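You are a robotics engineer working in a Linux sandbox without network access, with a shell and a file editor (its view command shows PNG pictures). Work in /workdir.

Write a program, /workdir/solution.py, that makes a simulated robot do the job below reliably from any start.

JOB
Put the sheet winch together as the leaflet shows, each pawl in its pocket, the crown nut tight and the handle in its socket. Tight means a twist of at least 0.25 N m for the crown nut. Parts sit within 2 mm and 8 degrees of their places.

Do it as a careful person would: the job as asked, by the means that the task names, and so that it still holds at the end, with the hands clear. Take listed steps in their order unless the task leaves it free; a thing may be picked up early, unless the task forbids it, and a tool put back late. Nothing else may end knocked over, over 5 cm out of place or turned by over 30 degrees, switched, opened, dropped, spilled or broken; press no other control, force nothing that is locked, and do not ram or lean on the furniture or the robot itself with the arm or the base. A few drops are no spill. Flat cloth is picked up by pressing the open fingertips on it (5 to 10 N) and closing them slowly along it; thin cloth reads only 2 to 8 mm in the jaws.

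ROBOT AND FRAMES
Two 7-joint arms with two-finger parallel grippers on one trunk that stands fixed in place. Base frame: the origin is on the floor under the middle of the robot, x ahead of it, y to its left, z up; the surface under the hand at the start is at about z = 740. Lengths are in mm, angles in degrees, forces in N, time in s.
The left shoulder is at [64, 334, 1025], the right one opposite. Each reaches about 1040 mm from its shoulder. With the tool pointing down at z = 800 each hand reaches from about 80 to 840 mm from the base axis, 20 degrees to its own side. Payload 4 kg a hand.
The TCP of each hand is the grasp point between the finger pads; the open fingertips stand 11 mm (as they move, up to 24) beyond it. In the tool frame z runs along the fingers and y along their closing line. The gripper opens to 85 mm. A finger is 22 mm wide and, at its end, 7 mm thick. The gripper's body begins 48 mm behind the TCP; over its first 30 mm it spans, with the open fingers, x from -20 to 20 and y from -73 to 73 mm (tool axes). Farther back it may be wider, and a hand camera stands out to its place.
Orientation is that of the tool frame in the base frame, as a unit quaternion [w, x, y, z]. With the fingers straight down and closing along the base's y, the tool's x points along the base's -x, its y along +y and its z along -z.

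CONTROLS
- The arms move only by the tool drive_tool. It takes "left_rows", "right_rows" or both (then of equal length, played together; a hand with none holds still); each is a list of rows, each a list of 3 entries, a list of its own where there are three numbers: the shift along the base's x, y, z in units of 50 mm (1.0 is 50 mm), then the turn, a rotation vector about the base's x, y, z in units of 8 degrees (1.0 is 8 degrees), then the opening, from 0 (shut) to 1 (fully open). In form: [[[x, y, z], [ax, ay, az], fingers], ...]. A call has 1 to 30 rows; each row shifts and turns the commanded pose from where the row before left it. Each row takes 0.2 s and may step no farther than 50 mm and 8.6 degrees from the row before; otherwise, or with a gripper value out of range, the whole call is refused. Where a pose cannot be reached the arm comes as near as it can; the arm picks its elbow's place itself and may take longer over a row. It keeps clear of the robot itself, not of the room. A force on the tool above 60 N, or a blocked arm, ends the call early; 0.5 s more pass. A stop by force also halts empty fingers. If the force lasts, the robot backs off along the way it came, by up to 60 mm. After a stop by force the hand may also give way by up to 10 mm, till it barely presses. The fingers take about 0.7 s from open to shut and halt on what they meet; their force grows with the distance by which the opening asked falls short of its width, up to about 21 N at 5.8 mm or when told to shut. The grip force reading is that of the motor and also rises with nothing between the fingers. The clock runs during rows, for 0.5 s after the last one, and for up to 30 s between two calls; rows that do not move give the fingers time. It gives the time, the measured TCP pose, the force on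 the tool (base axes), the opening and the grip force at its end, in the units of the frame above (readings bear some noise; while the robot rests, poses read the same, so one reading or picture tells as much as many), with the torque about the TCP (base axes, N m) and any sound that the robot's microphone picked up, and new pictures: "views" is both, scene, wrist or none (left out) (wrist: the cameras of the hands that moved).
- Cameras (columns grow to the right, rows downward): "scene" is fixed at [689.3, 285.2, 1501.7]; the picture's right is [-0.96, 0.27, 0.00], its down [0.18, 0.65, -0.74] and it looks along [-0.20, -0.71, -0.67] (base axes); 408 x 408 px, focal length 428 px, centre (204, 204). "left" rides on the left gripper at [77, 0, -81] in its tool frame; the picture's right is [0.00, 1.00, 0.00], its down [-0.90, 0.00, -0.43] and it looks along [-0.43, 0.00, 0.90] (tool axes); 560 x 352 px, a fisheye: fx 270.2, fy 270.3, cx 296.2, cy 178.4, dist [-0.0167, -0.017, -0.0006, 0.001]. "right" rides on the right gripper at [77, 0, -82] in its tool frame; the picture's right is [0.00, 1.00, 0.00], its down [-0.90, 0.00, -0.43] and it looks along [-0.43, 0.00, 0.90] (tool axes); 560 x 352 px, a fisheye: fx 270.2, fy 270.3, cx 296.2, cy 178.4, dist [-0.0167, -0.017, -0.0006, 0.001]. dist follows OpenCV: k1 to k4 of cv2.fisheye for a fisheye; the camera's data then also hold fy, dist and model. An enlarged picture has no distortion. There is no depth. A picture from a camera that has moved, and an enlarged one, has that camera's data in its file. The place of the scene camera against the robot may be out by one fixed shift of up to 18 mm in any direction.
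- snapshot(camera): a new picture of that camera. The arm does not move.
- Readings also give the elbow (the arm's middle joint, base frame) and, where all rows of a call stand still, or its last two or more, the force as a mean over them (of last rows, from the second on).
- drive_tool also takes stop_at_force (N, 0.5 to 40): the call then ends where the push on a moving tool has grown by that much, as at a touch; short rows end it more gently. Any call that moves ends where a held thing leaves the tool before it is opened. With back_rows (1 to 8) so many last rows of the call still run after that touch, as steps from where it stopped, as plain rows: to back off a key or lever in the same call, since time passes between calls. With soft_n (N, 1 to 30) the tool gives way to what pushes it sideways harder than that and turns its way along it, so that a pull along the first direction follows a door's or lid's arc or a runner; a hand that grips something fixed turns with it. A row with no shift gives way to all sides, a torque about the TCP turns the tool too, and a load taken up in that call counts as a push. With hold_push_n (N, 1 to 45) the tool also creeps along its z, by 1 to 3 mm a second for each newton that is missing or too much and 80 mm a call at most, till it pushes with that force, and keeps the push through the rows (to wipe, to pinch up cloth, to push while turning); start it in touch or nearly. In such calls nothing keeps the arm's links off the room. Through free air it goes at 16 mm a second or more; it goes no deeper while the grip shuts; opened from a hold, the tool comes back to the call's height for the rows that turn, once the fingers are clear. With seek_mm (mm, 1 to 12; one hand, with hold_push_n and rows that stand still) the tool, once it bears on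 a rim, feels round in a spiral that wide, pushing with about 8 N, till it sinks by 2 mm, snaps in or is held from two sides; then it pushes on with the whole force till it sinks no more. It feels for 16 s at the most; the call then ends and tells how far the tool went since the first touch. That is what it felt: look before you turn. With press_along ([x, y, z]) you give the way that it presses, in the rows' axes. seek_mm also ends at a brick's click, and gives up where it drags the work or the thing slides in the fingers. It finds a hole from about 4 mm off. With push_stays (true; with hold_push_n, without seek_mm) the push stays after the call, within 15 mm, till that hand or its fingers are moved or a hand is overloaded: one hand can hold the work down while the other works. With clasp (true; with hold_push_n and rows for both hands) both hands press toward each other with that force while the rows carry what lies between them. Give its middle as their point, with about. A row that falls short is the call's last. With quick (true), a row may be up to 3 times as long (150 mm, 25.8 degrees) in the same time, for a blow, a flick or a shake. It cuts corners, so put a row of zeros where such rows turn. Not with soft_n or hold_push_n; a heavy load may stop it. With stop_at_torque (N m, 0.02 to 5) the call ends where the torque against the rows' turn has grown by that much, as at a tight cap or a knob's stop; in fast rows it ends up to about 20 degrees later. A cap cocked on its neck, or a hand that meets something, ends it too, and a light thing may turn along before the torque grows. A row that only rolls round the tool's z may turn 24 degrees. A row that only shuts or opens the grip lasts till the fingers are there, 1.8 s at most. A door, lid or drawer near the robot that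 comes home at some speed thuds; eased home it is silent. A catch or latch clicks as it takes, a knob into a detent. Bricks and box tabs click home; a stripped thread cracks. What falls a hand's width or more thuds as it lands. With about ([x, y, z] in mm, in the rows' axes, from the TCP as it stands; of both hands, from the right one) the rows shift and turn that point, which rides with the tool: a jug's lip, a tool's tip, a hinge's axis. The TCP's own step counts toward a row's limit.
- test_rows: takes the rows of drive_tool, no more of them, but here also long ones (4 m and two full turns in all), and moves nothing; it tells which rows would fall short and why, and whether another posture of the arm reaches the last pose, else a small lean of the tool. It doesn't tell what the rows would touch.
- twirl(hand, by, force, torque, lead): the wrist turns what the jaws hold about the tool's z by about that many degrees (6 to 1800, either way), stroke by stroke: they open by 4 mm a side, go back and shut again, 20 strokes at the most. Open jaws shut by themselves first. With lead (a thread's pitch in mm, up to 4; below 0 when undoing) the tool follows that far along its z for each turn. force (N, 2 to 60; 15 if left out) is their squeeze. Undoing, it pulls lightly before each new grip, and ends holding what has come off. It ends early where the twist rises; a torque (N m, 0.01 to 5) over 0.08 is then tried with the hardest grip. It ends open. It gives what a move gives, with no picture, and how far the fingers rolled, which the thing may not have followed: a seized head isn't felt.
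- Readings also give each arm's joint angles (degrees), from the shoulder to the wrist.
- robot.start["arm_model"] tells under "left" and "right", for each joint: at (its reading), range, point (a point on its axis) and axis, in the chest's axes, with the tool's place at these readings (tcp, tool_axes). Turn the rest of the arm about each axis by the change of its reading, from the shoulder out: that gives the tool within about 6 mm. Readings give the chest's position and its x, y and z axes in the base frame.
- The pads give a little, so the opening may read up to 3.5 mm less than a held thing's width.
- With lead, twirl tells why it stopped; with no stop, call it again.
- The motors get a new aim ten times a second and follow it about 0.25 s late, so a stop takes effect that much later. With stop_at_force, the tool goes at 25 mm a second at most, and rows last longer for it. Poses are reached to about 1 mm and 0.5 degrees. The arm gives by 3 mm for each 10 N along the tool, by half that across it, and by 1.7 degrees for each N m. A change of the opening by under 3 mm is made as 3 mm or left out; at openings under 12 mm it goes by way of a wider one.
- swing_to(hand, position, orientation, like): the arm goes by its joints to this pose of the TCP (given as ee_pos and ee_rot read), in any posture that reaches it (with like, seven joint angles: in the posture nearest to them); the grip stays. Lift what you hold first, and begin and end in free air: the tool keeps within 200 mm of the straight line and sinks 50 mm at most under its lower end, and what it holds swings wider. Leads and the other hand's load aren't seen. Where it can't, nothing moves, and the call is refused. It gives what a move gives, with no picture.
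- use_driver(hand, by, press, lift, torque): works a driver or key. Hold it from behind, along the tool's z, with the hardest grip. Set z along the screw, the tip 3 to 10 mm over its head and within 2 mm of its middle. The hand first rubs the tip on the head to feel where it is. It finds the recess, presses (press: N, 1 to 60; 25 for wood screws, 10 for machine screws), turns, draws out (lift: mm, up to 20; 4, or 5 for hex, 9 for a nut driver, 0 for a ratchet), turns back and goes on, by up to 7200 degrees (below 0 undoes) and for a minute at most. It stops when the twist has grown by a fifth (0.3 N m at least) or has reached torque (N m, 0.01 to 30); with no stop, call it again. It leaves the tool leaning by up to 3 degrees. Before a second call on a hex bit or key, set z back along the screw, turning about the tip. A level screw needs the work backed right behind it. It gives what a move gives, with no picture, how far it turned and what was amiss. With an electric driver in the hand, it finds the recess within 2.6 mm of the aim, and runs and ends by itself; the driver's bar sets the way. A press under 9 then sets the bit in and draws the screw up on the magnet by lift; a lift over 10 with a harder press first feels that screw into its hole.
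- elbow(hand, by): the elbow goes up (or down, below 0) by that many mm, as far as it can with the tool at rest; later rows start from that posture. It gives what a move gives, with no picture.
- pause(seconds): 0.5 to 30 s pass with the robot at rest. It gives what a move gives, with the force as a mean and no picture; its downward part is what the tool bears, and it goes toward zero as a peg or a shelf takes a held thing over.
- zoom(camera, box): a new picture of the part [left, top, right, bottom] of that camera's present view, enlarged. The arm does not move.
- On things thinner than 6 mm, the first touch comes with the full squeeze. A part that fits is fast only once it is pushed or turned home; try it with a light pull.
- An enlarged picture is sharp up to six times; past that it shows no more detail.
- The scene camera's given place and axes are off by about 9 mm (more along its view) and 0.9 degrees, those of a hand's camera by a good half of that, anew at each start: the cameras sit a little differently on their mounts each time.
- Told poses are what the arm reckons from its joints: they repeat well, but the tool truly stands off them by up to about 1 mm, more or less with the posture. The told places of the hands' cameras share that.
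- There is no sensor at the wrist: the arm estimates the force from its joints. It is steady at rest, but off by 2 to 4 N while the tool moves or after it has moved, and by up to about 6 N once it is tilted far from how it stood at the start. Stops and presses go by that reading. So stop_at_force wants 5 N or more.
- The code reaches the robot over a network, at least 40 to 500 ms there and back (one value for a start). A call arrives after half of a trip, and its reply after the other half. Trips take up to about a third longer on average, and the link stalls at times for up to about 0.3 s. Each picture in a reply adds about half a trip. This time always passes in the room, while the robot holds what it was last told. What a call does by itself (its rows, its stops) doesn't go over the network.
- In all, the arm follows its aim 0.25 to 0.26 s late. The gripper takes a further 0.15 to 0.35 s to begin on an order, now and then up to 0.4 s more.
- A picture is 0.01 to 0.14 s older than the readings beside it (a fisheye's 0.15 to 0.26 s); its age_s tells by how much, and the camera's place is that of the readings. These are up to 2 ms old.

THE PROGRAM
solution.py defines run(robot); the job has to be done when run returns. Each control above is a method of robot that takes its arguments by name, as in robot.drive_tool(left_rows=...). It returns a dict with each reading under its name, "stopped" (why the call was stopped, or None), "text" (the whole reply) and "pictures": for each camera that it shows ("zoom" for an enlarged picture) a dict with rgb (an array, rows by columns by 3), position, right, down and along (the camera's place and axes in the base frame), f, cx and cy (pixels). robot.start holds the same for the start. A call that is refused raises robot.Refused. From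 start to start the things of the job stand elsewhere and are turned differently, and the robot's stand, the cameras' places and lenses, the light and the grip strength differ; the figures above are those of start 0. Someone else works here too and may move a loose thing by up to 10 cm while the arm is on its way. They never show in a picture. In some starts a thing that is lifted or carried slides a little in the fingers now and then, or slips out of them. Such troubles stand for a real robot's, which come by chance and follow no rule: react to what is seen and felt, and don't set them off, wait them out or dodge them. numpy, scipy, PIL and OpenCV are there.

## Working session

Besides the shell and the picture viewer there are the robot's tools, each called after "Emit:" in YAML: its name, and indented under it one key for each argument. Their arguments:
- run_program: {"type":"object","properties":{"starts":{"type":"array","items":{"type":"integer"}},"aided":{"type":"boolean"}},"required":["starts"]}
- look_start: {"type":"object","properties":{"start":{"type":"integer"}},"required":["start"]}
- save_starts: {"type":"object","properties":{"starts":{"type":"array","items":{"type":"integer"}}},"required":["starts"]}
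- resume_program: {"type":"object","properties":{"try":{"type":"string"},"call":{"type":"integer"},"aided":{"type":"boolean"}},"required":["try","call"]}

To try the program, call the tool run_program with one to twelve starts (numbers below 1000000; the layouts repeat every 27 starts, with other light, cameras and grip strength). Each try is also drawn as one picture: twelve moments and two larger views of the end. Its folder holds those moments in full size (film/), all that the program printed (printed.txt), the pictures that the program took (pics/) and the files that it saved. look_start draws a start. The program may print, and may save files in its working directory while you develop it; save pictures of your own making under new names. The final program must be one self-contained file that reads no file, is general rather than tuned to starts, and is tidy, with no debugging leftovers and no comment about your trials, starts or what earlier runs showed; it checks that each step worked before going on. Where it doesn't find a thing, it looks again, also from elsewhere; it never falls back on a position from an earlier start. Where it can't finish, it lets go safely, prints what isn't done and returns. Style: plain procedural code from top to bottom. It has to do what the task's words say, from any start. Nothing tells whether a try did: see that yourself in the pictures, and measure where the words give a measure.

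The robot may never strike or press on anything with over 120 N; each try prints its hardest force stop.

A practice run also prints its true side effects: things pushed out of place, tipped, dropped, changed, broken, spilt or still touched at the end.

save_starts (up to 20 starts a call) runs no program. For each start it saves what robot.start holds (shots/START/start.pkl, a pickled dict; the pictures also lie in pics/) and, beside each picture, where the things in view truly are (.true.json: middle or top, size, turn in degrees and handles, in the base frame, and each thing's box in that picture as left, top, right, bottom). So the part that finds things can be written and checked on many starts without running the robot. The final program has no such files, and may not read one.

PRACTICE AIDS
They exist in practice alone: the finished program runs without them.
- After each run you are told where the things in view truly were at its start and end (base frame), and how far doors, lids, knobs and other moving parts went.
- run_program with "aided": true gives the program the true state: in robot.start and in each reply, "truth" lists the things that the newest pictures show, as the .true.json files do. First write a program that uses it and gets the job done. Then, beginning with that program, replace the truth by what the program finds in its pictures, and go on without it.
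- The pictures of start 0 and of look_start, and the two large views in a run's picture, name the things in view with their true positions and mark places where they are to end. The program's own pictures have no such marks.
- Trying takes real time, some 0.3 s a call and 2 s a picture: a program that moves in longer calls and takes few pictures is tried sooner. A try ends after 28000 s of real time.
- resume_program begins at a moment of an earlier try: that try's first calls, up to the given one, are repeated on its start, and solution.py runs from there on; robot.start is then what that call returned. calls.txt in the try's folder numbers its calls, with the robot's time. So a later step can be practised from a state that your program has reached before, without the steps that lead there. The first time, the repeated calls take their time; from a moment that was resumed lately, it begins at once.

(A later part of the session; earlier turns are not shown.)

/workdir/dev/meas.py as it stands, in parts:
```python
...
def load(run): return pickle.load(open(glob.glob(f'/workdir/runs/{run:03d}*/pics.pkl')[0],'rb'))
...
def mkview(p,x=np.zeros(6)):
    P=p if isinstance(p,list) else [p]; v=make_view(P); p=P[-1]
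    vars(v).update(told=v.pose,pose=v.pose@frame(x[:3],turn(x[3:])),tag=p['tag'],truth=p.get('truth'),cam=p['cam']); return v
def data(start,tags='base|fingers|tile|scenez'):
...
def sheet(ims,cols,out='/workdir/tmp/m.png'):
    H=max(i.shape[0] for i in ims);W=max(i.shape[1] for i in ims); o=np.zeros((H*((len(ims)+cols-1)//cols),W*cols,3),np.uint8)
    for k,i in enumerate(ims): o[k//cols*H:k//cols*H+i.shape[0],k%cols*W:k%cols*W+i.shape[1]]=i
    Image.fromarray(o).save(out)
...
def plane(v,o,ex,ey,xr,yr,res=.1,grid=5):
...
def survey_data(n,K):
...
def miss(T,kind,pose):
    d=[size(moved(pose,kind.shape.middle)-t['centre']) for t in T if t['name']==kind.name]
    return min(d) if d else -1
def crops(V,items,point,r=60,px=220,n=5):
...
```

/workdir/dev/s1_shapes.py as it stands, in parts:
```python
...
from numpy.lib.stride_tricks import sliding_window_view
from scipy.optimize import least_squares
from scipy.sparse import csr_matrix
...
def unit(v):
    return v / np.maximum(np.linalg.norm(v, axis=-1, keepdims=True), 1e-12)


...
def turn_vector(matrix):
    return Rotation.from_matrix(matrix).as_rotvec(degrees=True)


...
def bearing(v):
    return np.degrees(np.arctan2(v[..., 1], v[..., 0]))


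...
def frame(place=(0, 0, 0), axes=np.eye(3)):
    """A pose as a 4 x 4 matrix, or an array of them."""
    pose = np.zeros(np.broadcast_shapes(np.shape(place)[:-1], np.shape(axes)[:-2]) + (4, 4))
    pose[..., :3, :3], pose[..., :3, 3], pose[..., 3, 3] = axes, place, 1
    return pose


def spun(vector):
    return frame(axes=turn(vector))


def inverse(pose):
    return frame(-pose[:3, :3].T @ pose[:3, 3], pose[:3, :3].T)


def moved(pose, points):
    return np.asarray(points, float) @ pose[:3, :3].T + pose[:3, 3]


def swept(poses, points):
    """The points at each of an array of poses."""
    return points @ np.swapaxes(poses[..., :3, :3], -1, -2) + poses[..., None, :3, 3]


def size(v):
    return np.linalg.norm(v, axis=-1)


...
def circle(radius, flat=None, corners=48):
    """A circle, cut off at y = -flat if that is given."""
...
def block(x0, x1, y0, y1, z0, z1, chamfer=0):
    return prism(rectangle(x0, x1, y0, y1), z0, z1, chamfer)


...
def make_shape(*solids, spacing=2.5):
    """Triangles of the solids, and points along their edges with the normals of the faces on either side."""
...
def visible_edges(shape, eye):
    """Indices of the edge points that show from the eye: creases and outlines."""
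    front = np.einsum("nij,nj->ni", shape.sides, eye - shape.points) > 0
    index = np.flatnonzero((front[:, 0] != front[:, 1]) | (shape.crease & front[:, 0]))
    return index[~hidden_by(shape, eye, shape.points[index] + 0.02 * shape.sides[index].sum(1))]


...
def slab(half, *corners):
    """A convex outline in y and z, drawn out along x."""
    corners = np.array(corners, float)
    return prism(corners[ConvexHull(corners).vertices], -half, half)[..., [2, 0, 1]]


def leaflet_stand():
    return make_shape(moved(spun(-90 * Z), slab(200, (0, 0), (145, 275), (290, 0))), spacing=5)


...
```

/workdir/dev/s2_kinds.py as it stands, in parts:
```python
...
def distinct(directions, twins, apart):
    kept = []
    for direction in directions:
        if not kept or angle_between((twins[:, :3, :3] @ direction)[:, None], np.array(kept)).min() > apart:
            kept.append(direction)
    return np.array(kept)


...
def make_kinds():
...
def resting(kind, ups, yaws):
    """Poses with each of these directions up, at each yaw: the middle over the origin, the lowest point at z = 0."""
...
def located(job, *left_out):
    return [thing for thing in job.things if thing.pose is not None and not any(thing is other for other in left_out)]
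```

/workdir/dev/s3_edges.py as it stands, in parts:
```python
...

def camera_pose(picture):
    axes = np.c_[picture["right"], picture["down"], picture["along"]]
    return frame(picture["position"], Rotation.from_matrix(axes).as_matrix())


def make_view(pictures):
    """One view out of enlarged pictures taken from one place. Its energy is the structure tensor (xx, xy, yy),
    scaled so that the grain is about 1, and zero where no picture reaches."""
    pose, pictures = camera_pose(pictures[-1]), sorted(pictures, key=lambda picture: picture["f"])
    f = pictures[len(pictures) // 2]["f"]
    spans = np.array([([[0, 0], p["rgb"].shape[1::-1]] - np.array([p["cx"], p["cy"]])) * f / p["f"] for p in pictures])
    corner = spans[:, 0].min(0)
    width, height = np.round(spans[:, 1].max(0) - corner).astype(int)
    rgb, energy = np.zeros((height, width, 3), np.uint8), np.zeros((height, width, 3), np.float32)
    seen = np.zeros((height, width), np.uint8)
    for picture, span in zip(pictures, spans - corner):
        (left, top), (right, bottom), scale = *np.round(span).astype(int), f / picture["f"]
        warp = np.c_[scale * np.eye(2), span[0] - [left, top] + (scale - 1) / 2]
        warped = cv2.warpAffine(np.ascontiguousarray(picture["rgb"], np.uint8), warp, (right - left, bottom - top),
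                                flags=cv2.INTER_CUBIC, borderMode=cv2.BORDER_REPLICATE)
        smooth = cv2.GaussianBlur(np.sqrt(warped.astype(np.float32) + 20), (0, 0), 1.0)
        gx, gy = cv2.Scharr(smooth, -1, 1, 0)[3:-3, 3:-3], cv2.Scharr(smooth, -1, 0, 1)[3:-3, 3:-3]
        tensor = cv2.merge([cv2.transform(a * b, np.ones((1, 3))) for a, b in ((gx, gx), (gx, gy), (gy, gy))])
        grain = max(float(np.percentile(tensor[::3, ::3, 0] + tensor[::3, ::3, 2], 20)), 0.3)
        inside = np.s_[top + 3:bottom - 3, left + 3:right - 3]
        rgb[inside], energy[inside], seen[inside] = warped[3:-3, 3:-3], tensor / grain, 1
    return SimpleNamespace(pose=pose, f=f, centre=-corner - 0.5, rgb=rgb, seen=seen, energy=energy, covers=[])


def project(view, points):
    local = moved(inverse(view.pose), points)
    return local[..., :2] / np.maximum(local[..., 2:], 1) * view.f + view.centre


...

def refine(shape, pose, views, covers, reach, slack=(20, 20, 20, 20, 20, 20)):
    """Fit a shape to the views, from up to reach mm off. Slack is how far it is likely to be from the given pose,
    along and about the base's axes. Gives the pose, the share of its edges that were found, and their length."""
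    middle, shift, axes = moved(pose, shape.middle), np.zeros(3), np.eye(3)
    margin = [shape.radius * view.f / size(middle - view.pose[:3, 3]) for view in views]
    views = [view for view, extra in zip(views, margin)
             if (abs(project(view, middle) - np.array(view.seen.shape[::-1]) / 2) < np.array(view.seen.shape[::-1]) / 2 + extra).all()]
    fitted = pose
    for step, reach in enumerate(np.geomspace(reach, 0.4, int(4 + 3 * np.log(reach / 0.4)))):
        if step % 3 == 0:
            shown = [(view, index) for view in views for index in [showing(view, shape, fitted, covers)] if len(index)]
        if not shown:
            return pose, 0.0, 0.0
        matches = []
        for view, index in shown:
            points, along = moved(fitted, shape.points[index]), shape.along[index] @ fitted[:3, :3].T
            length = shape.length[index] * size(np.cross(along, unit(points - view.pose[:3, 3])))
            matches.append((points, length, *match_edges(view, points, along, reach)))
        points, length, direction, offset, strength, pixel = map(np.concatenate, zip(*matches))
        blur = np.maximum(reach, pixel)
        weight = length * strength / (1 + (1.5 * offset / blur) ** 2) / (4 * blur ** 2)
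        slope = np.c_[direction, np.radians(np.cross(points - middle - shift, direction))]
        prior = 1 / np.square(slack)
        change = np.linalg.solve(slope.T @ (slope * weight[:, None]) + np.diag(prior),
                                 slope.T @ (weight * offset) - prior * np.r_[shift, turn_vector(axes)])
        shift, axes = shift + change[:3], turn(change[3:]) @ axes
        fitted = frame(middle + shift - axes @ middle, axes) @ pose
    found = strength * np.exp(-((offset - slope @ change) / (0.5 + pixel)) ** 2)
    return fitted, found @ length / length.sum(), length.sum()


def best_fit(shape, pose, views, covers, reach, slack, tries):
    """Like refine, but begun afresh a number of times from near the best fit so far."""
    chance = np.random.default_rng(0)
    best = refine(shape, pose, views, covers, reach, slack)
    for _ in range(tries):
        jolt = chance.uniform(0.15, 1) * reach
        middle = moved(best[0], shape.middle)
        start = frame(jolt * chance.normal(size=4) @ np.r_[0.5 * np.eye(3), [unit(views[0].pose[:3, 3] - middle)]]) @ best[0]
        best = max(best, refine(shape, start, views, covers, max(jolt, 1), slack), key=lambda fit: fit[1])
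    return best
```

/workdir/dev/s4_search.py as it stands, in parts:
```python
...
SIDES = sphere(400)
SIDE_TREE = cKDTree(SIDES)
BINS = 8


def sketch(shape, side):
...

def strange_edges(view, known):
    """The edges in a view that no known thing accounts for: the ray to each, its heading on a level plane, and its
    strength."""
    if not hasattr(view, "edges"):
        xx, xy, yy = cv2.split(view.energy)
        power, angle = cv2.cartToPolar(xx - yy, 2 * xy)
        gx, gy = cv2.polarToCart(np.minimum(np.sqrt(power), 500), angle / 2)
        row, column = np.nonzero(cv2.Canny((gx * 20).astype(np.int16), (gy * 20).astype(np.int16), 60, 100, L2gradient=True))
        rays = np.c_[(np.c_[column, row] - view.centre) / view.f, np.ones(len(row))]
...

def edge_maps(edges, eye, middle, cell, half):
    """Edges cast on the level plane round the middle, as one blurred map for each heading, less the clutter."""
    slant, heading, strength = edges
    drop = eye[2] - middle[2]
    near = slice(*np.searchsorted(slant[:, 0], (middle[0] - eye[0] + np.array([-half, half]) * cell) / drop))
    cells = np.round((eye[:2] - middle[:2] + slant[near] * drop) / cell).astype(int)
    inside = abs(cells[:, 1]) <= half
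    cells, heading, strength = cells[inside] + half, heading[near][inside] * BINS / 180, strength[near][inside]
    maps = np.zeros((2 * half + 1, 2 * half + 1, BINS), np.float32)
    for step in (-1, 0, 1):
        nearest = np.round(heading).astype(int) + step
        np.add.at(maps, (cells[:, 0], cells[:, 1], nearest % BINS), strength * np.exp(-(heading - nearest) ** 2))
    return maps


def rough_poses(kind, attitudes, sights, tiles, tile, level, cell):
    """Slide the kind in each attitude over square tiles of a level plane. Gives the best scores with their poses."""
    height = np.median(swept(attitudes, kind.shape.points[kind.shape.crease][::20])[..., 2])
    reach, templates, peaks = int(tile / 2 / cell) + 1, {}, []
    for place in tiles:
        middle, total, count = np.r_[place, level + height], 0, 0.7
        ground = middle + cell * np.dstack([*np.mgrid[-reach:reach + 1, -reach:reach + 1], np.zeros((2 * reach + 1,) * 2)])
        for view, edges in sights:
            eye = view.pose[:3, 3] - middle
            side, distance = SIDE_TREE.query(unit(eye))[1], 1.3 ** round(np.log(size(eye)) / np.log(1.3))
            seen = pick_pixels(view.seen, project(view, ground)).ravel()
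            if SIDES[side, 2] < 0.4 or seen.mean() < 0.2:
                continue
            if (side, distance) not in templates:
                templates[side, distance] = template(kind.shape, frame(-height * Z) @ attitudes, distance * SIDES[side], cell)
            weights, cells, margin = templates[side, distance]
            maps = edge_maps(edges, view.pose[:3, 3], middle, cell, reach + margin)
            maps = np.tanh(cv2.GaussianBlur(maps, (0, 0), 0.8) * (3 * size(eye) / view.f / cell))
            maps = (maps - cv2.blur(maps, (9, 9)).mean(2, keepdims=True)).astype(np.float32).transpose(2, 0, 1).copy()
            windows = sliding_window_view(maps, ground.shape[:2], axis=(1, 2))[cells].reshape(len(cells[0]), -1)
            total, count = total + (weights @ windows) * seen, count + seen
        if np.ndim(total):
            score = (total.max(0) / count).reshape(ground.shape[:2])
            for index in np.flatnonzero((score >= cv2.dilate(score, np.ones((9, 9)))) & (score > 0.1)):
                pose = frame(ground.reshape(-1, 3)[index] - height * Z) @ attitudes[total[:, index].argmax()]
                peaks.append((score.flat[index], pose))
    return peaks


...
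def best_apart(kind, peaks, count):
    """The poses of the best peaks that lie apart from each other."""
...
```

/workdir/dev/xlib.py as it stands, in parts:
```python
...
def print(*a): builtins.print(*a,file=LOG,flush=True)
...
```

View /workdir/tmp/m.png

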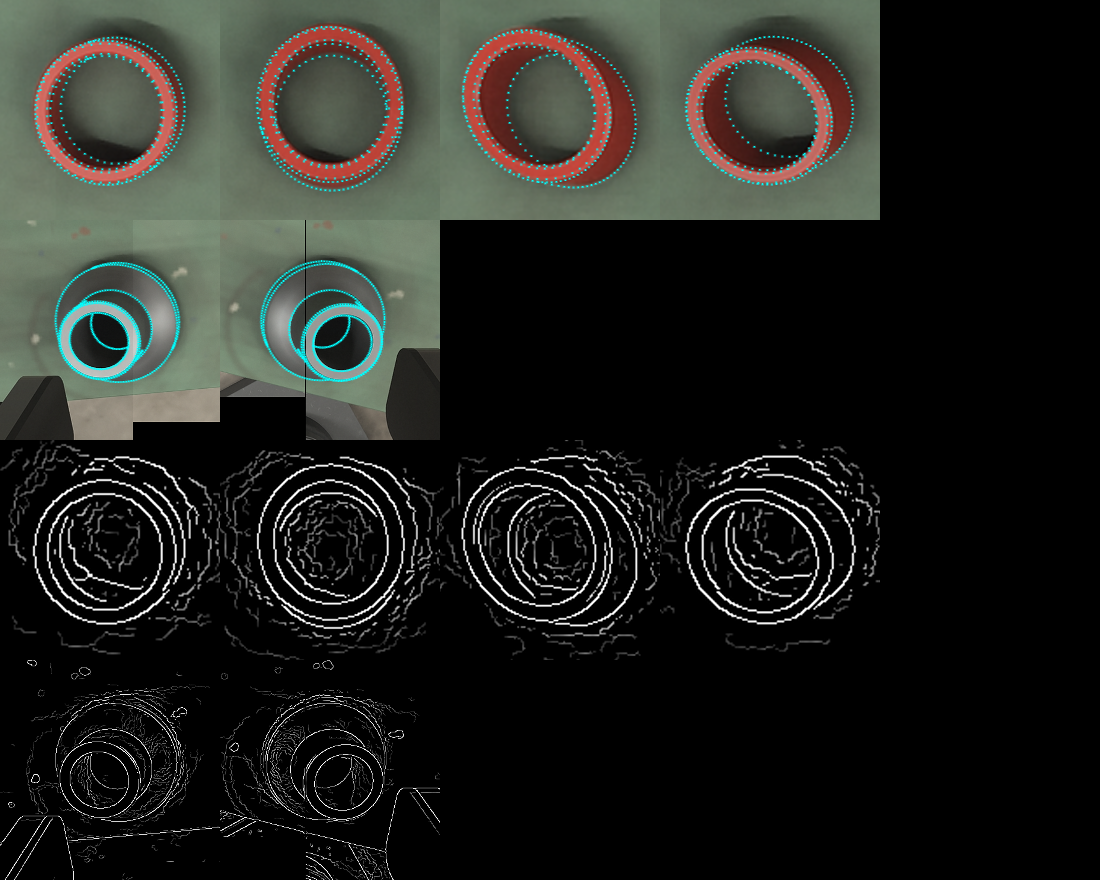

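```bash
cd /workdir; python - <<'E'
s=open('dev/s4_search.py').read()
s=s.replace("def rough_poses(kind, attitudes, sights, tiles, tile, level, cell):\n    \"\"\"Slide the kind in each attitude over square tiles of a level plane.","def rough_poses(kind, attitudes, sights, area, level, cell, tile=100):\n    \"\"\"Slide the kind in each attitude over an area (points), tile by tile.")
s=s.replace("for place in tiles:","for place in np.unique(np.round(area[:, :2] / tile), axis=0) * tile:")
open('dev/s4_search.py','w').write(s)
s=open('dev/s3_edges.py').read()
s=s.replace('''        grain = max(float(np.percentile(tensor[::3, ::3, 0] + tensor[::3, ::3, 2], 20)), 0.3)
''','''        steepness = np.sqrt(tensor[..., 0] + tensor[..., 2]) + 1e-3
        grain = max(float(np.percentile(steepness[::3, ::3], 20)), 0.55)
        shading = cv2.erode(cv2.blur(steepness, (3, 3)), np.ones((7, 7), np.uint8))
        tensor *= np.square(np.maximum(1 - shading / steepness, 0) / grain)[..., None]
''').replace("tensor / grain, 1","tensor, 1").replace("scaled so that the grain is about 1, and zero where no picture reaches.","without smooth shading, scaled so that the grain is about 1, and zero where no picture reaches.")
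open('dev/s3_edges.py','w').write(s)
E
cat > tmp/t3.py <<'E'
exec(open('/workdir/dev/meas.py').read())
K=make_kinds()
V,bench,T,job=survey_data(27,K); ims=[]
o=bench[:3,3]; ex,ey=bench[:3,0],bench[:3,1]
ims.append(plane(V[3],o+300*ex+180*ey,ex,ey,(-100,150),(-60,60),.35,10))
ims.append(plane(V[6],o+300*ex-220*ey,ex,ey,(-100,150),(-60,60),.35,10))
ims.append(plane(V[3],o+300*ex+187*ey+100*Z,ex,Z,(-100,150),(-110,190),.6,10))
S=data(27,'scenez')[0][0]; S.pose=frame([6.4,-3.3,7.9])@S.pose
D=pickle.load(open('/workdir/runs/014_start27/data.pkl','rb')); p=D['pics'][0]; p['rgb']=cv2.imdecode(p['rgb'],1); S=mkview(p); S.pose=frame([6.4,-3.3,7.9])@S.pose
ims.append(plane(S,o+300*ex-215*ey+100*Z,ex,Z,(-100,150),(-110,190),.6,10))
sheet(ims,2)
E
export OMP_NUM_THREADS=1; python tmp/t3.py
```

```text
(no output)
```

View /workdir/tmp/m.png

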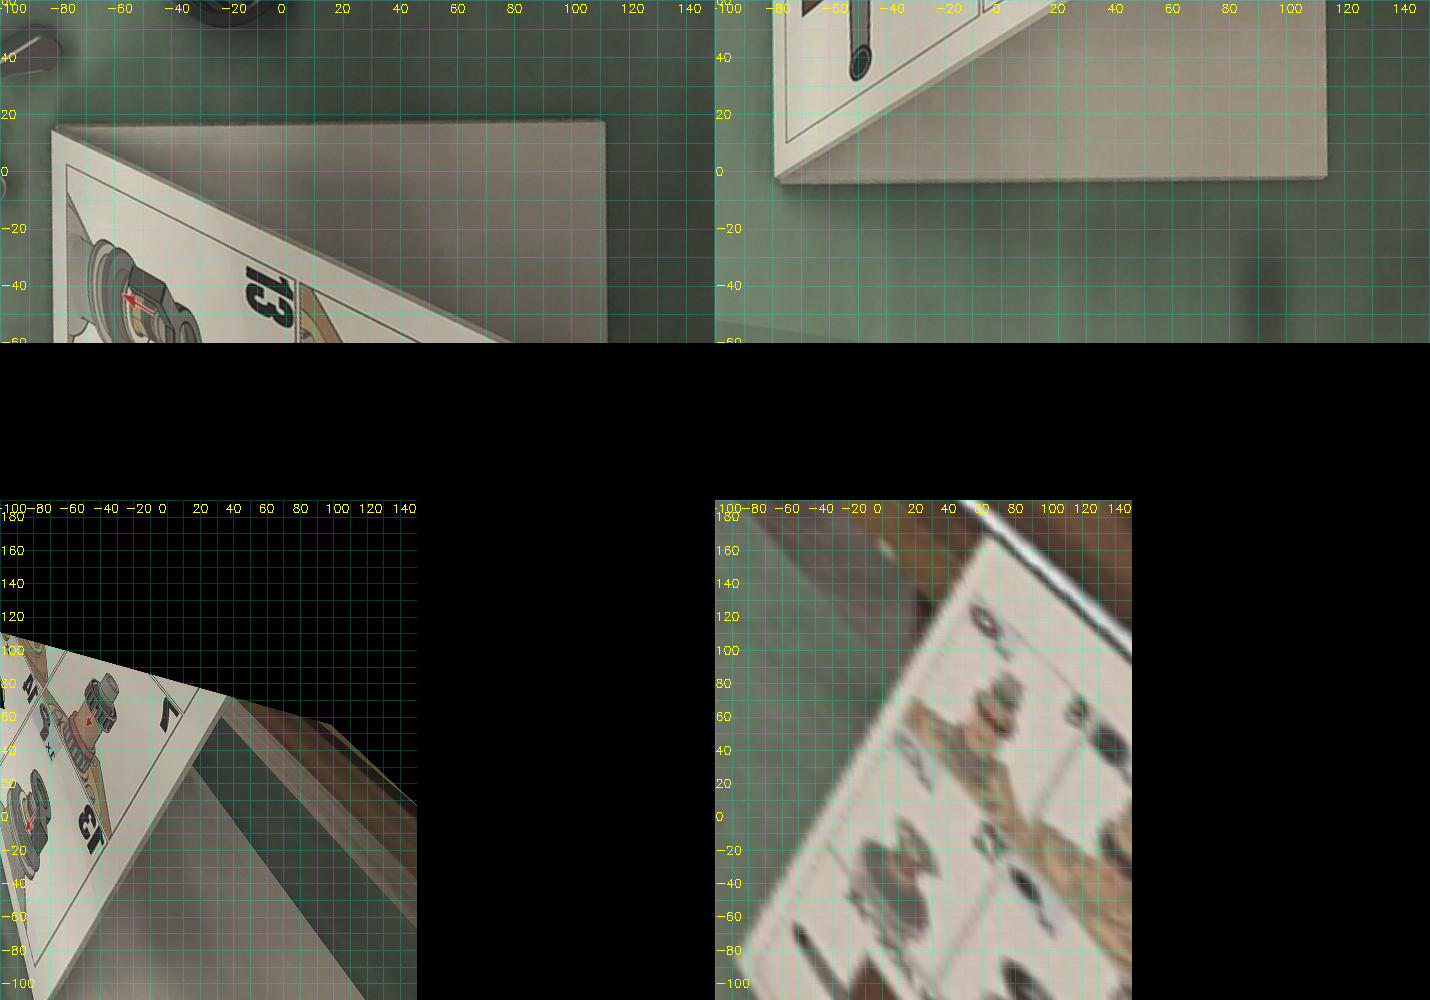

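```bash
cd /workdir; python - <<'E'
s=open('dev/s1_shapes.py').read()
s=s.replace('''    return make_shape(moved(spun(-90 * Z), slab(200, (0, 0), (145, 275), (290, 0))), spacing=5)''','''    board = moved(spun(-90 * Z), slab(210, (0, 3), (4, 0.7), (156, 263.7), (152, 266)))
    return make_shape(board, block(2, 194, -210, 210, 0, 4), spacing=5)''')
open('dev/s1_shapes.py','w').write(s)
s=open('dev/s3_edges.py').read()
s=s.replace("return fitted, found @ length / length.sum(), length.sum()","return fitted, found @ length / (length.sum() + shape.radius)")
s=s.replace("return pose, 0.0, 0.0","return pose, 0.0").replace("Gives the pose, the share of its edges that were found, and their length.","Gives the pose and a score: the share of its edges that were found.")
open('dev/s3_edges.py','w').write(s)
s=open('dev/s4_search.py').read()
a=s.index("def strange_edges"); b=s.index("def edge_maps")
s=s[:a]+'''def blank_out(view, shape, pose, edges_only=False):
    """Take what a known thing accounts for out of the view, so that it is not mistaken for another."""
    outlines = shape.triangles
    if edges_only:
        index = visible_edges(shape, moved(inverse(pose), view.pose[:3, 3]))
        outlines = shape.points[index, None] + (shape.along * shape.length[:, None])[index, None] * [[-0.5], [0.5]]
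    outlines = moved(pose, outlines)
    outlines = np.round(project(view, outlines[(moved(inverse(view.pose), outlines)[..., 2] > 2).all(1)])).astype(np.int32)
    mask = cv2.polylines(np.zeros_like(view.seen), list(outlines), True, 1, 3)
    for outline in [] if edges_only else outlines:
        cv2.fillConvexPoly(mask, outline, 1)
    view.energy[mask > 0] = 0


def trace_edges(view):
    """The edges in a view: the slant of the ray to each, its heading on a level plane, and its strength."""
    xx, xy, yy = cv2.split(view.energy)
    power, angle = cv2.cartToPolar(xx - yy, 2 * xy)
    gx, gy = cv2.polarToCart(np.minimum(np.sqrt(power), 500), angle / 2)
    row, column = np.nonzero(cv2.Canny((gx * 20).astype(np.int16), (gy * 20).astype(np.int16), 40, 70, L2gradient=True))
    rays = np.c_[(np.c_[column, row] - view.centre) / view.f, np.ones(len(row))] @ view.pose[:3, :3].T
    tangents = np.c_[gy[row, column], -gx[row, column]] @ view.pose[:3, :2].T
    slant = rays[:, :2] / np.maximum(-rays[:, 2:], 1e-3)
    order = np.argsort(slant[:, 0])
    power = power[row, column][order]
    return slant[order], bearing(np.cross(Z, np.cross(rays, tangents)))[order], power / (power + 30)


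'''+s[b:]
s+='''

def candidates(job, kind, sights, area, effort):
    """Likely poses: at rest where the kind usually lies (effort 0), on top of something (1), or leaning anyhow (2)."""
    cell, yaws = float(np.clip(kind.shape.radius / 12, 1.5, 6)), job.heading + np.arange(0, 360, 12)
    levels = job.table + (np.arange(0, 40, 3 * cell) if effort else np.array([kind.lift]))
    ups = [Z] if kind.round and not effort else kind.rests
    if kind.name == "leaflet":
        ups, yaws, levels = [Z], job.heading + np.arange(-30, 31, 2), [job.table]
    attitudes = resting(kind, ups, yaws)
    poses = best_apart(kind, [peak for level in levels for peak in rough_poses(kind, attitudes, sights, area, level, cell)], 10)
    if effort < 2 or not poses or kind.name == "leaflet":
        return poses
    attitudes = resting(kind, distinct(SIDES, kind.twins, 11), yaws)
    attitudes = attitudes[swept(attitudes, kind.shape.middle[None])[:, 0, 2] < 65]
    area = swept(np.array(poses[:5]), kind.shape.middle[None])[:, 0]
    return best_apart(kind, [peak for level in levels for peak in rough_poses(kind, attitudes, sights, area, level, cell)], 10)


def covers_of(job, *left_out):
    return [(thing.kind.shape, thing.pose) for thing in located(job, *left_out)]


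def search(job, views, area, efforts):
    """Find the things whose places are not known. Plain little ones come last: they resemble pieces of the others."""
    for view in views:
        for cover in view.covers:
            blank_out(view, *cover)
        for thing in located(job):
            blank_out(view, thing.kind.shape, thing.pose, thing.kind.name in ("base", "racks"))
    rounds = {"leaflet": 0, "thrust washer": 2, "nylon washer": 2, "pawl": 3}
    for turn_of, effort in itertools.product(range(4), efforts):
        lost = [thing for thing in job.things if thing.pose is None and rounds.get(thing.kind.name, 1) == turn_of]
        if not lost:
            continue
        sights = [(view, trace_edges(view)) for view in views]
        fits = [(*best_fit(kind.shape, pose, views, covers_of(job), min(kind.shape.radius / 7, 10), LOOSE, 2 * effort), kind)
                for kind in {thing.kind.name: thing.kind for thing in lost}.values()
                for pose in candidates(job, kind, sights, area, effort)]
        for pose, score, kind in sorted(fits, key=lambda fit: -fit[1]):
            thing = next((thing for thing in lost if thing.kind is kind and thing.pose is None), None)
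            DEBUG(kind, pose, score, thing, effort, views)  # DEV
            if thing and score > FOUND and refine(kind.shape, pose, views, covers_of(job), 0.5)[1] > max(FOUND, 0.8 * score):
                thing.pose = best_fit(kind.shape, pose, views, covers_of(job), 2, LOOSE, 4)[0]
                for view in views:
                    blank_out(view, kind.shape, thing.pose)
'''
s=s.replace("BINS = 8\n","BINS = 8\nFOUND = 0.33\n")
open('dev/s4_search.py','w').write(s)
s=open('dev/s3_edges.py').read()
s=s.replace("slack=(20, 20, 20, 20, 20, 20)","slack=LOOSE").replace("def camera_pose","LOOSE = (20, 20, 20, 20, 20, 20)\n\n\ndef camera_pose")
open('dev/s3_edges.py','w').write(s)
E
cat > tmp/t4.py <<'E'
exec(open('/workdir/dev/meas.py').read())
K=make_kinds()
PARTS=['pawl']*3+['roller bearing']+list(K)[3:]
for n in map(int,sys.argv[1:]):
    t=time.time(); V,bench,T,job=survey_data(n,K); job.heading=bearing(bench[:3,0]); job.things[2].pose=None
    job.things+=[SimpleNamespace(kind=K[k],pose=None) for k in PARTS]
    L=[]; FA={}
    def DEBUG(kind,pose,score,thing,effort,views):
        if thing and score>.25: L.append('%s%s %.2f%s'%(kind.name[:9],"'"*effort,score,'' if miss(T,kind,pose)<3 else '(%d!)'%miss(T,kind,pose)))
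        elif score>.2: FA.setdefault(kind.name,[]).append(pose)
    area=moved(bench,[[x,y,0] for x in range(-200,351,25) for y in range(-520,521,25)])
    search(job,V,area,(0,1,2))
    F={k:max((round(refine(K[k].shape,p,V,covers_of(job),1)[1],2),np.round(moved(inverse(bench),p[:3,3])).tolist()) for p in P) for k,P in FA.items()}
    p=job.things[2].pose
    print(n,', '.join(L),'| lost',[t.kind.name for t in job.things if t.pose is None],'false',[(k,float(f[0]),f[1]) for k,f in F.items() if f[0]>.2],'leaf',p is not None and (np.round((inverse(bench)@p)[:3,3]),np.round(turn_vector((inverse(bench)@p)[:3,:3]),1)),'t',round(time.time()-t),flush=True)
    pickle.dump([(t.kind.name,t.pose) for t in job.things],open(f'/workdir/tmp/world_{n}.pkl','wb'))
E
export OMP_NUM_THREADS=1; (python tmp/t4.py 27 32 28 33 34 35 > tmp/a.txt &  python tmp/t4.py 36 41 46 48 49 52 > tmp/b.txt; wait); cat tmp/a.txt tmp/b.txt
```

```text
27 leaflet 0.66, bearing s 0.74, crown jaw 0.63, roller be 0.62, roller be 0.61, crown nut 0.61, spindle 0.61, drum 0.61, stripper  0.60, handle 0.59, wide-bore 0.56, feeder ar 0.50(474!), thrust wa 0.65, nylon was 0.64, pawl 0.48, pawl 0.47, pawl 0.45(463!), pawl 0.44 | lost [] false [('feeder arm', 0.49, [301.0, 596.0, 5.0]), ('handle', 0.36, [230.0, 606.0, -18.0]), ('bearing spacer', 0.25, [115.0, 262.0, -2.0]), ('pawl', 0.44, [13.0, 131.0, 14.0])] leaf (array([218., -14.,   2.]), array([-0.1, -0.3,  0.5])) t 49
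32 leaflet 0.67, bearing s 0.68, stripper  0.66, crown jaw 0.66, crown nut 0.64, roller be 0.63, drum 0.62, wide-bore 0.60, spindle 0.59, handle 0.57, feeder ar 0.55(649!), roller be 0.54, nylon was 0.62, thrust wa 0.58, pawl 0.56, pawl 0.53, pawl 0.46, pawl 0.45 | lost [] false [('feeder arm', 0.51, [115.0, -33.0, 8.0]), ('handle', 0.43, [175.0, 630.0, -36.0]), ('nylon washer', 0.21, [119.0, -28.0, 17.0]), ('pawl', 0.34, [128.0, -317.0, 0.0])] leaf (array([ 234., -111.,    1.]), array([ 0. , -0.2,  3.9])) t 46
28 leaflet 0.69, bearing s 0.70, stripper  0.63, drum 0.61, feeder ar 0.59, wide-bore 0.56, crown jaw 0.55, roller be 0.54, handle 0.53, crown nut 0.51, spindle 0.51, roller be 0.50, nylon was 0.61, thrust wa 0.54, pawl 0.59, pawl 0.39, pawl 0.38, pawl 0.37 | lost [] false [('feeder arm', 0.54, [-64.0, 592.0, 14.0]), ('handle', 0.34, [42.0, 639.0, -52.0]), ('roller bearing', 0.26, [106.0, 351.0, -2.0]), ('pawl', 0.38, [-73.0, -162.0, -1.0])] leaf (array([257.,  61.,   2.]), array([-0. , -0.2, -1.9])) t 40
33 leaflet 0.57, bearing s 0.65, crown jaw 0.63, roller be 0.59, feeder ar 0.57(598!), wide-bore 0.56, handle 0.55, spindle 0.55, crown nut 0.54, drum 0.53, roller be 0.50, stripper  0.38, nylon was 0.58, thrust wa 0.56, pawl 0.57, pawl 0.47, pawl 0.45, pawl 0.36(484!) | lost [] false [('feeder arm', 0.55, [104.0, 17.0, 9.0]), ('handle', 0.37, [131.0, 638.0, -53.0]), ('crown nut', 0.26, [102.0, 17.0, 3.0]), ('nylon washer', 0.26, [102.0, 22.0, 17.0]), ('pawl', 0.35, [13.0, 248.0, 16.0])] leaf (array([206.,  22.,   3.]), array([ 0.1, -0.2, -1.1])) t 46
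34 leaflet 0.63, drum 0.67, bearing s 0.67, stripper  0.66, roller be 0.64, crown nut 0.62, handle 0.56, roller be 0.55, crown jaw 0.55, wide-bore 0.52, spindle 0.52, feeder ar 0.47, thrust wa 0.61, nylon was 0.60, pawl 0.56, pawl 0.54, pawl 0.44, pawl 0.43 | lost [] false [('handle', 0.4, [127.0, -367.0, 2.0]), ('pawl', 0.44, [143.0, -318.0, -4.0])] leaf (array([234.,  60.,   2.]), array([ 0. , -0. ,  6.1])) t 42
35 leaflet 0.67, stripper  0.70, drum 0.65, roller be 0.64, wide-bore 0.64, bearing s 0.63, crown nut 0.62, spindle 0.61, crown jaw 0.61, handle 0.56, feeder ar 0.55(554!), roller be 0.53, thrust wa 0.60, nylon was 0.59, pawl 0.57, pawl 0.57, pawl 0.55, pawl 0.50 | lost [] false [('feeder arm', 0.54, [32.0, 591.0, 17.0]), ('handle', 0.42, [87.0, 624.0, -24.0]), ('pawl', 0.51, [129.0, -306.0, -1.0])] leaf (array([262.,  16.,   3.]), array([-0. , -0.1,  2.3])) t 43
36 leaflet 0.61, crown nut 0.71, stripper  0.63, bearing s 0.63, handle 0.59, wide-bore 0.58, spindle 0.55, crown jaw 0.54, feeder ar 0.52(590!), roller be 0.51, roller be 0.50, drum 0.41, thrust wa 0.54, nylon was 0.52, pawl 0.52, pawl 0.51, pawl 0.46(172!), pawl 0.39 | lost [] false [('feeder arm', 0.47, [-94.0, 594.0, 11.0]), ('handle', 0.28, [-60.0, 612.0, -30.0]), ('pawl', 0.39, [33.0, 239.0, 14.0])] leaf (array([259., -39.,   3.]), array([-0.2,  0.1,  0.5])) t 47
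41 leaflet 0.66, bearing s 0.74, wide-bore 0.64, crown jaw 0.63, roller be 0.62, crown nut 0.61, spindle 0.59, drum 0.59, handle 0.57, roller be 0.56, stripper  0.55, feeder ar 0.52, nylon was 0.61, thrust wa 0.60, pawl 0.55, pawl 0.52, pawl 0.48, pawl 0.33(194!), pawl 0.32(115!), pawl 0.31(313!), pawl 0.30(326!), pawl' 0.38(311!) | lost [] false [('handle', 0.34, [-192.0, 602.0, 17.0]), ('pawl', 0.37, [127.0, 139.0, 2.0])] leaf (array([241.,  52.,   2.]), array([ 0. , -0.2, -2.7])) t 85
46 leaflet 0.69, bearing s 0.74, stripper  0.68, crown nut 0.64, crown jaw 0.64, wide-bore 0.63, roller be 0.62, drum 0.60, spindle 0.58, handle 0.57, roller be 0.56, feeder ar 0.51(427!), nylon was 0.66, thrust wa 0.65, pawl 0.61, pawl 0.60, pawl 0.58, pawl 0.56 | lost [] false [('feeder arm', 0.51, [155.0, 594.0, 11.0]), ('handle', 0.44, [31.0, 623.0, -23.0]), ('drum', 0.25, [-263.0, 300.0, 20.0]), ('pawl', 0.48, [144.0, -321.0, -3.0])] leaf (array([232.,  54.,   2.]), array([ 0. , -0.5,  5.7])) t 48
48 leaflet 0.67, bearing s 0.71, crown nut 0.68, stripper  0.68, crown jaw 0.62, spindle 0.58, drum 0.57, roller be 0.57, wide-bore 0.54, feeder ar 0.53, roller be 0.53, handle 0.31(515!), handle 0.30(371!), handle 0.29(867!), handle 0.27(813!), handle 0.27(418!), handle 0.26(53!), handle' 0.59, thrust wa 0.59, nylon was 0.56, pawl 0.61, pawl 0.55, pawl 0.49, pawl 0.41 | lost [] false [('feeder arm', 0.52, [118.0, 588.0, 21.0]), ('handle', 0.41, [131.0, 166.0, 2.0]), ('pawl', 0.39, [129.0, -320.0, -1.0])] leaf (array([239.,  14.,   2.]), array([ 0.1, -0.3, -6.1])) t 60
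49 leaflet 0.60, stripper  0.71, bearing s 0.68, roller be 0.65, drum 0.63, crown nut 0.63, spindle 0.62, roller be 0.61, crown jaw 0.60, handle 0.59, wide-bore 0.58, feeder ar 0.56(458!), thrust wa 0.67, nylon was 0.62, pawl 0.62, pawl 0.61, pawl 0.59, pawl 0.50 | lost [] false [('feeder arm', 0.56, [35.0, 169.0, 8.0]), ('handle', 0.48, [-70.0, 626.0, -29.0]), ('crown nut', 0.32, [35.0, 169.0, -3.0]), ('pawl', 0.39, [129.0, -317.0, 1.0])] leaf (array([252., -64.,   4.]), array([0. , 1.9, 1.8])) t 49
52 leaflet 0.58, bearing s 0.74, stripper  0.64, handle 0.63, wide-bore 0.62, crown nut 0.62, crown jaw 0.61, feeder ar 0.61, roller be 0.60, spindle 0.59, drum 0.55, roller be 0.53, nylon was 0.62, thrust wa 0.55, pawl 0.60, pawl 0.54, pawl 0.54, pawl 0.52 | lost [] false [('crown jaw', 0.22, [-147.0, -53.0, -1.0]), ('feeder arm', 0.53, [-3.0, 594.0, 10.0]), ('handle', 0.39, [-43.0, 641.0, -56.0]), ('pawl', 0.32, [-198.0, -490.0, 15.0])] leaf (array([218.,  60.,  -2.]), array([ 1.2,  1.4, -1.1])) t 44
```

```bash
cd /workdir; cat > tmp/t5.py <<'E'
exec(open('/workdir/dev/meas.py').read())
K=make_kinds(); ims=[]
for n in map(int,sys.argv[1:]):
    V,bench,T,job=survey_data(n,K); W=pickle.load(open(f'/workdir/tmp/world_{n}.pkl','rb'))
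    for k,p in W[3:]:
        if p is not None and miss(T,K[k],p)>3: ims+=crops(V,[(K[k].shape,p)],moved(p,K[k].shape.middle),K[k].shape.radius*1.8,160,4); print(n,'false',k)
    for t in T:
        if not any(p is not None and k==t['name'] and size(moved(p,K[k].shape.middle)-t['centre'])<3 for k,p in W): ims+=crops(V,[],t['centre'],K[t['name']].shape.radius*1.8,160,4); print(n,'missed',t['name'])
sheet(ims,8)
E
export OMP_NUM_THREADS=1; python tmp/t5.py 27 33 36 41 | tr '\n' ';'
```

```text
27 false pawl;27 false feeder arm;27 missed pawl;27 missed feeder arm;33 false pawl;33 false feeder arm;33 missed pawl;33 missed feeder arm;36 false pawl;36 false feeder arm;36 missed pawl;36 missed feeder arm;41 false pawl;41 missed pawl;
```

View /workdir/tmp/m.png

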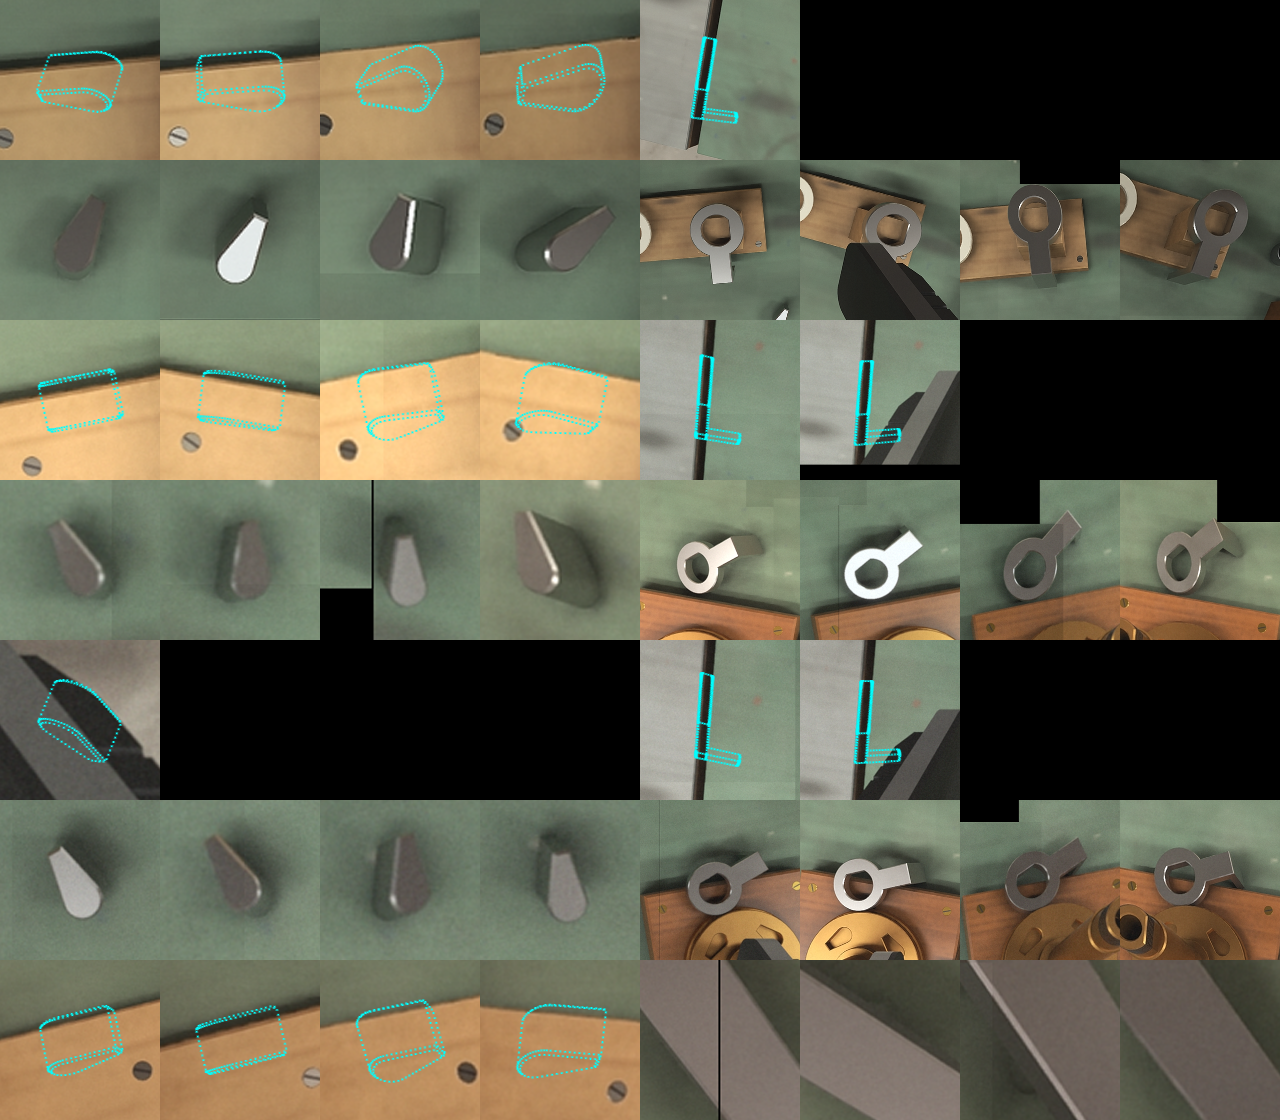

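```bash
cd /workdir; python - <<'E'
s=open('dev/s3_edges.py').read()
a=s.index("    found = strength * np.exp(-((offset - slope"); b=s.index("def best_fit")
s=s[:a]+'''    found = length * strength * np.exp(-((offset - slope @ change) / (0.5 + pixel)) ** 2)
    across = direction @ null_space([sum(unit(view.pose[:3, 3] - middle) for view, _ in shown)])
    facing = (unit(across) @ circle(1, corners=12)[:6].T) ** 4
    return fitted, np.sort(found @ facing / (length @ facing + shape.radius / 3))[:2].mean()


'''+s[b:]
s=s.replace("Gives the pose and a score: the share of its edges that were found.","Gives the pose and a score: the share of its edges that were found,\n    among those of the headings that did worst.")
open('dev/s3_edges.py','w').write(s)
s=open('dev/s4_search.py').read()
s=s.replace("list(outlines), True, 1, 3)","list(outlines), True, 1, 3 + int(2 * view.f / size(pose[:3, 3] - view.pose[:3, 3])) // 8 * 8)")
s=s.replace("def blank_out(view, shape, pose, edges_only=False):","def blank_out(view, shape, pose, edges_only=False, stroke=3):").replace("3 + int(2 * view.f / size(pose[:3, 3] - view.pose[:3, 3])) // 8 * 8","stroke").replace("blank_out(view, *cover)","blank_out(view, *cover, stroke=25)")
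open('dev/s4_search.py','w').write(s)
E
sed -i 's/^from scipy.optimize import least_squares/from scipy.linalg import null_space\nfrom scipy.optimize import least_squares/' dev/s1_shapes.py
sed -i 's/^FOUND = .*/FOUND = 0.27/' dev/s4_search.py
sed -i "s/score>.25: L/score>.22: L/; s/,'leaf',p is not.*,'t',/,'t',/; s/kind.name\[:9\]/kind.name[:2]+kind.name[-3:]/; s/if f\[0\]>.2\]/if f[0]>.17]/; s/elif score>.2:/elif score>.15:/" tmp/t4.py
export OMP_NUM_THREADS=1; (python tmp/t4.py 27 32 28 33 34 35 > tmp/a.txt &  python tmp/t4.py 36 41 46 48 49 52 > tmp/b.txt; wait); cat tmp/a.txt tmp/b.txt
```

```text
27 lelet 0.52, becer 0.73, roing 0.59, sting 0.59, drrum 0.58, spdle 0.57, roing 0.56, crjaw 0.56, crnut 0.56, wijaw 0.51, hadle 0.51, fearm 0.26(527!), nyher 0.64, thher 0.63, paawl 0.46, paawl 0.43, paawl 0.34, paawl 0.33 | lost ['feeder arm'] false [] t 85
32 lelet 0.65, becer 0.68, crjaw 0.65, sting 0.65, roing 0.61, drrum 0.61, wijaw 0.59, spdle 0.58, crnut 0.57, hadle 0.55, roing 0.51, fearm 0.48, nyher 0.61, thher 0.54, paawl 0.46, paawl 0.44, paawl 0.39, paawl 0.34 | lost [] false [] t 36
28 lelet 0.62, becer 0.68, sting 0.62, drrum 0.57, crjaw 0.55, wijaw 0.55, fearm 0.54, roing 0.52, crnut 0.49, spdle 0.49, hadle 0.48, roing 0.44, nyher 0.60, thher 0.50, paawl 0.52, paawl 0.36, paawl 0.33, paawl 0.31 | lost [] false [] t 34
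33 lelet 0.50, becer 0.62, crjaw 0.59, wijaw 0.56, fearm 0.54, spdle 0.54, roing 0.52, crnut 0.52, drrum 0.50, hadle 0.49, roing 0.45, sting 0.27, sting 0.23(147!), sting' 0.44, nyher 0.56, thher 0.55, paawl 0.48, paawl 0.42, paawl 0.39, paawl 0.31 | lost [] false [] t 46
34 lelet 0.59, becer 0.66, sting 0.64, drrum 0.64, roing 0.62, crnut 0.59, crjaw 0.54, hadle 0.53, wijaw 0.51, roing 0.51, spdle 0.50, fearm 0.46, thher 0.58, nyher 0.58, paawl 0.52, paawl 0.48, paawl 0.43, paawl 0.40 | lost [] false [('pawl', 0.22, [96.0, 389.0, 5.0])] t 35
35 lelet 0.58, sting 0.65, wijaw 0.62, drrum 0.62, becer 0.60, roing 0.60, spdle 0.60, crjaw 0.59, crnut 0.57, hadle 0.55, roing 0.49, fearm 0.40, thher 0.59, nyher 0.58, paawl 0.51, paawl 0.49, paawl 0.47, paawl 0.45 | lost [] false [] t 36
36 lelet 0.57, crnut 0.67, becer 0.62, sting 0.62, wijaw 0.57, hadle 0.53, spdle 0.52, crjaw 0.50, roing 0.50, roing 0.47, drrum 0.36, fearm' 0.23(272!), thher 0.50, nyher 0.48, paawl 0.49, paawl 0.47, paawl 0.36, paawl 0.33 | lost ['feeder arm'] false [] t 99
41 lelet 0.62, becer 0.72, wijaw 0.63, crjaw 0.61, roing 0.60, crnut 0.58, spdle 0.58, drrum 0.57, roing 0.54, sting 0.50, hadle 0.49, fearm 0.49, nyher 0.59, thher 0.58, paawl 0.49, paawl 0.48, paawl 0.44, paawl 0.28(115!) | lost [] false [] t 34
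46 lelet 0.60, becer 0.73, sting 0.67, crjaw 0.62, roing 0.61, wijaw 0.60, crnut 0.59, drrum 0.58, spdle 0.57, roing 0.55, hadle 0.52, thher 0.63, nyher 0.63, paawl 0.57, paawl 0.54, paawl 0.53, paawl 0.52 | lost ['feeder arm'] false [('drum', 0.18, [-271.0, 297.0, 17.0])] t 80
48 lelet 0.57, sting 0.68, becer 0.65, crnut 0.63, crjaw 0.58, spdle 0.57, drrum 0.54, roing 0.54, wijaw 0.54, roing 0.51, fearm 0.50, hadle' 0.58, thher 0.56, nyher 0.52, paawl 0.55, paawl 0.45, paawl 0.38, paawl 0.31 | lost [] false [] t 50
49 lelet 0.52, sting 0.70, roing 0.65, becer 0.63, drrum 0.61, crnut 0.60, roing 0.59, spdle 0.58, crjaw 0.58, hadle 0.57, wijaw 0.56, fearm 0.54, thher 0.63, nyher 0.61, paawl 0.57, paawl 0.55, paawl 0.53, paawl 0.40 | lost [] false [('stripper ring', 0.18, [112.0, 361.0, 2.0])] t 40
52 lelet 0.43, becer 0.73, sting 0.64, hadle 0.62, wijaw 0.60, crnut 0.60, fearm 0.60, crjaw 0.60, spdle 0.58, roing 0.56, drrum 0.52, roing 0.50, nyher 0.61, thher 0.51, paawl 0.55, paawl 0.51, paawl 0.47, paawl 0.39 | lost [] false [('crown jaw', 0.18, [-147.0, -53.0, -1.0])] t 40
```

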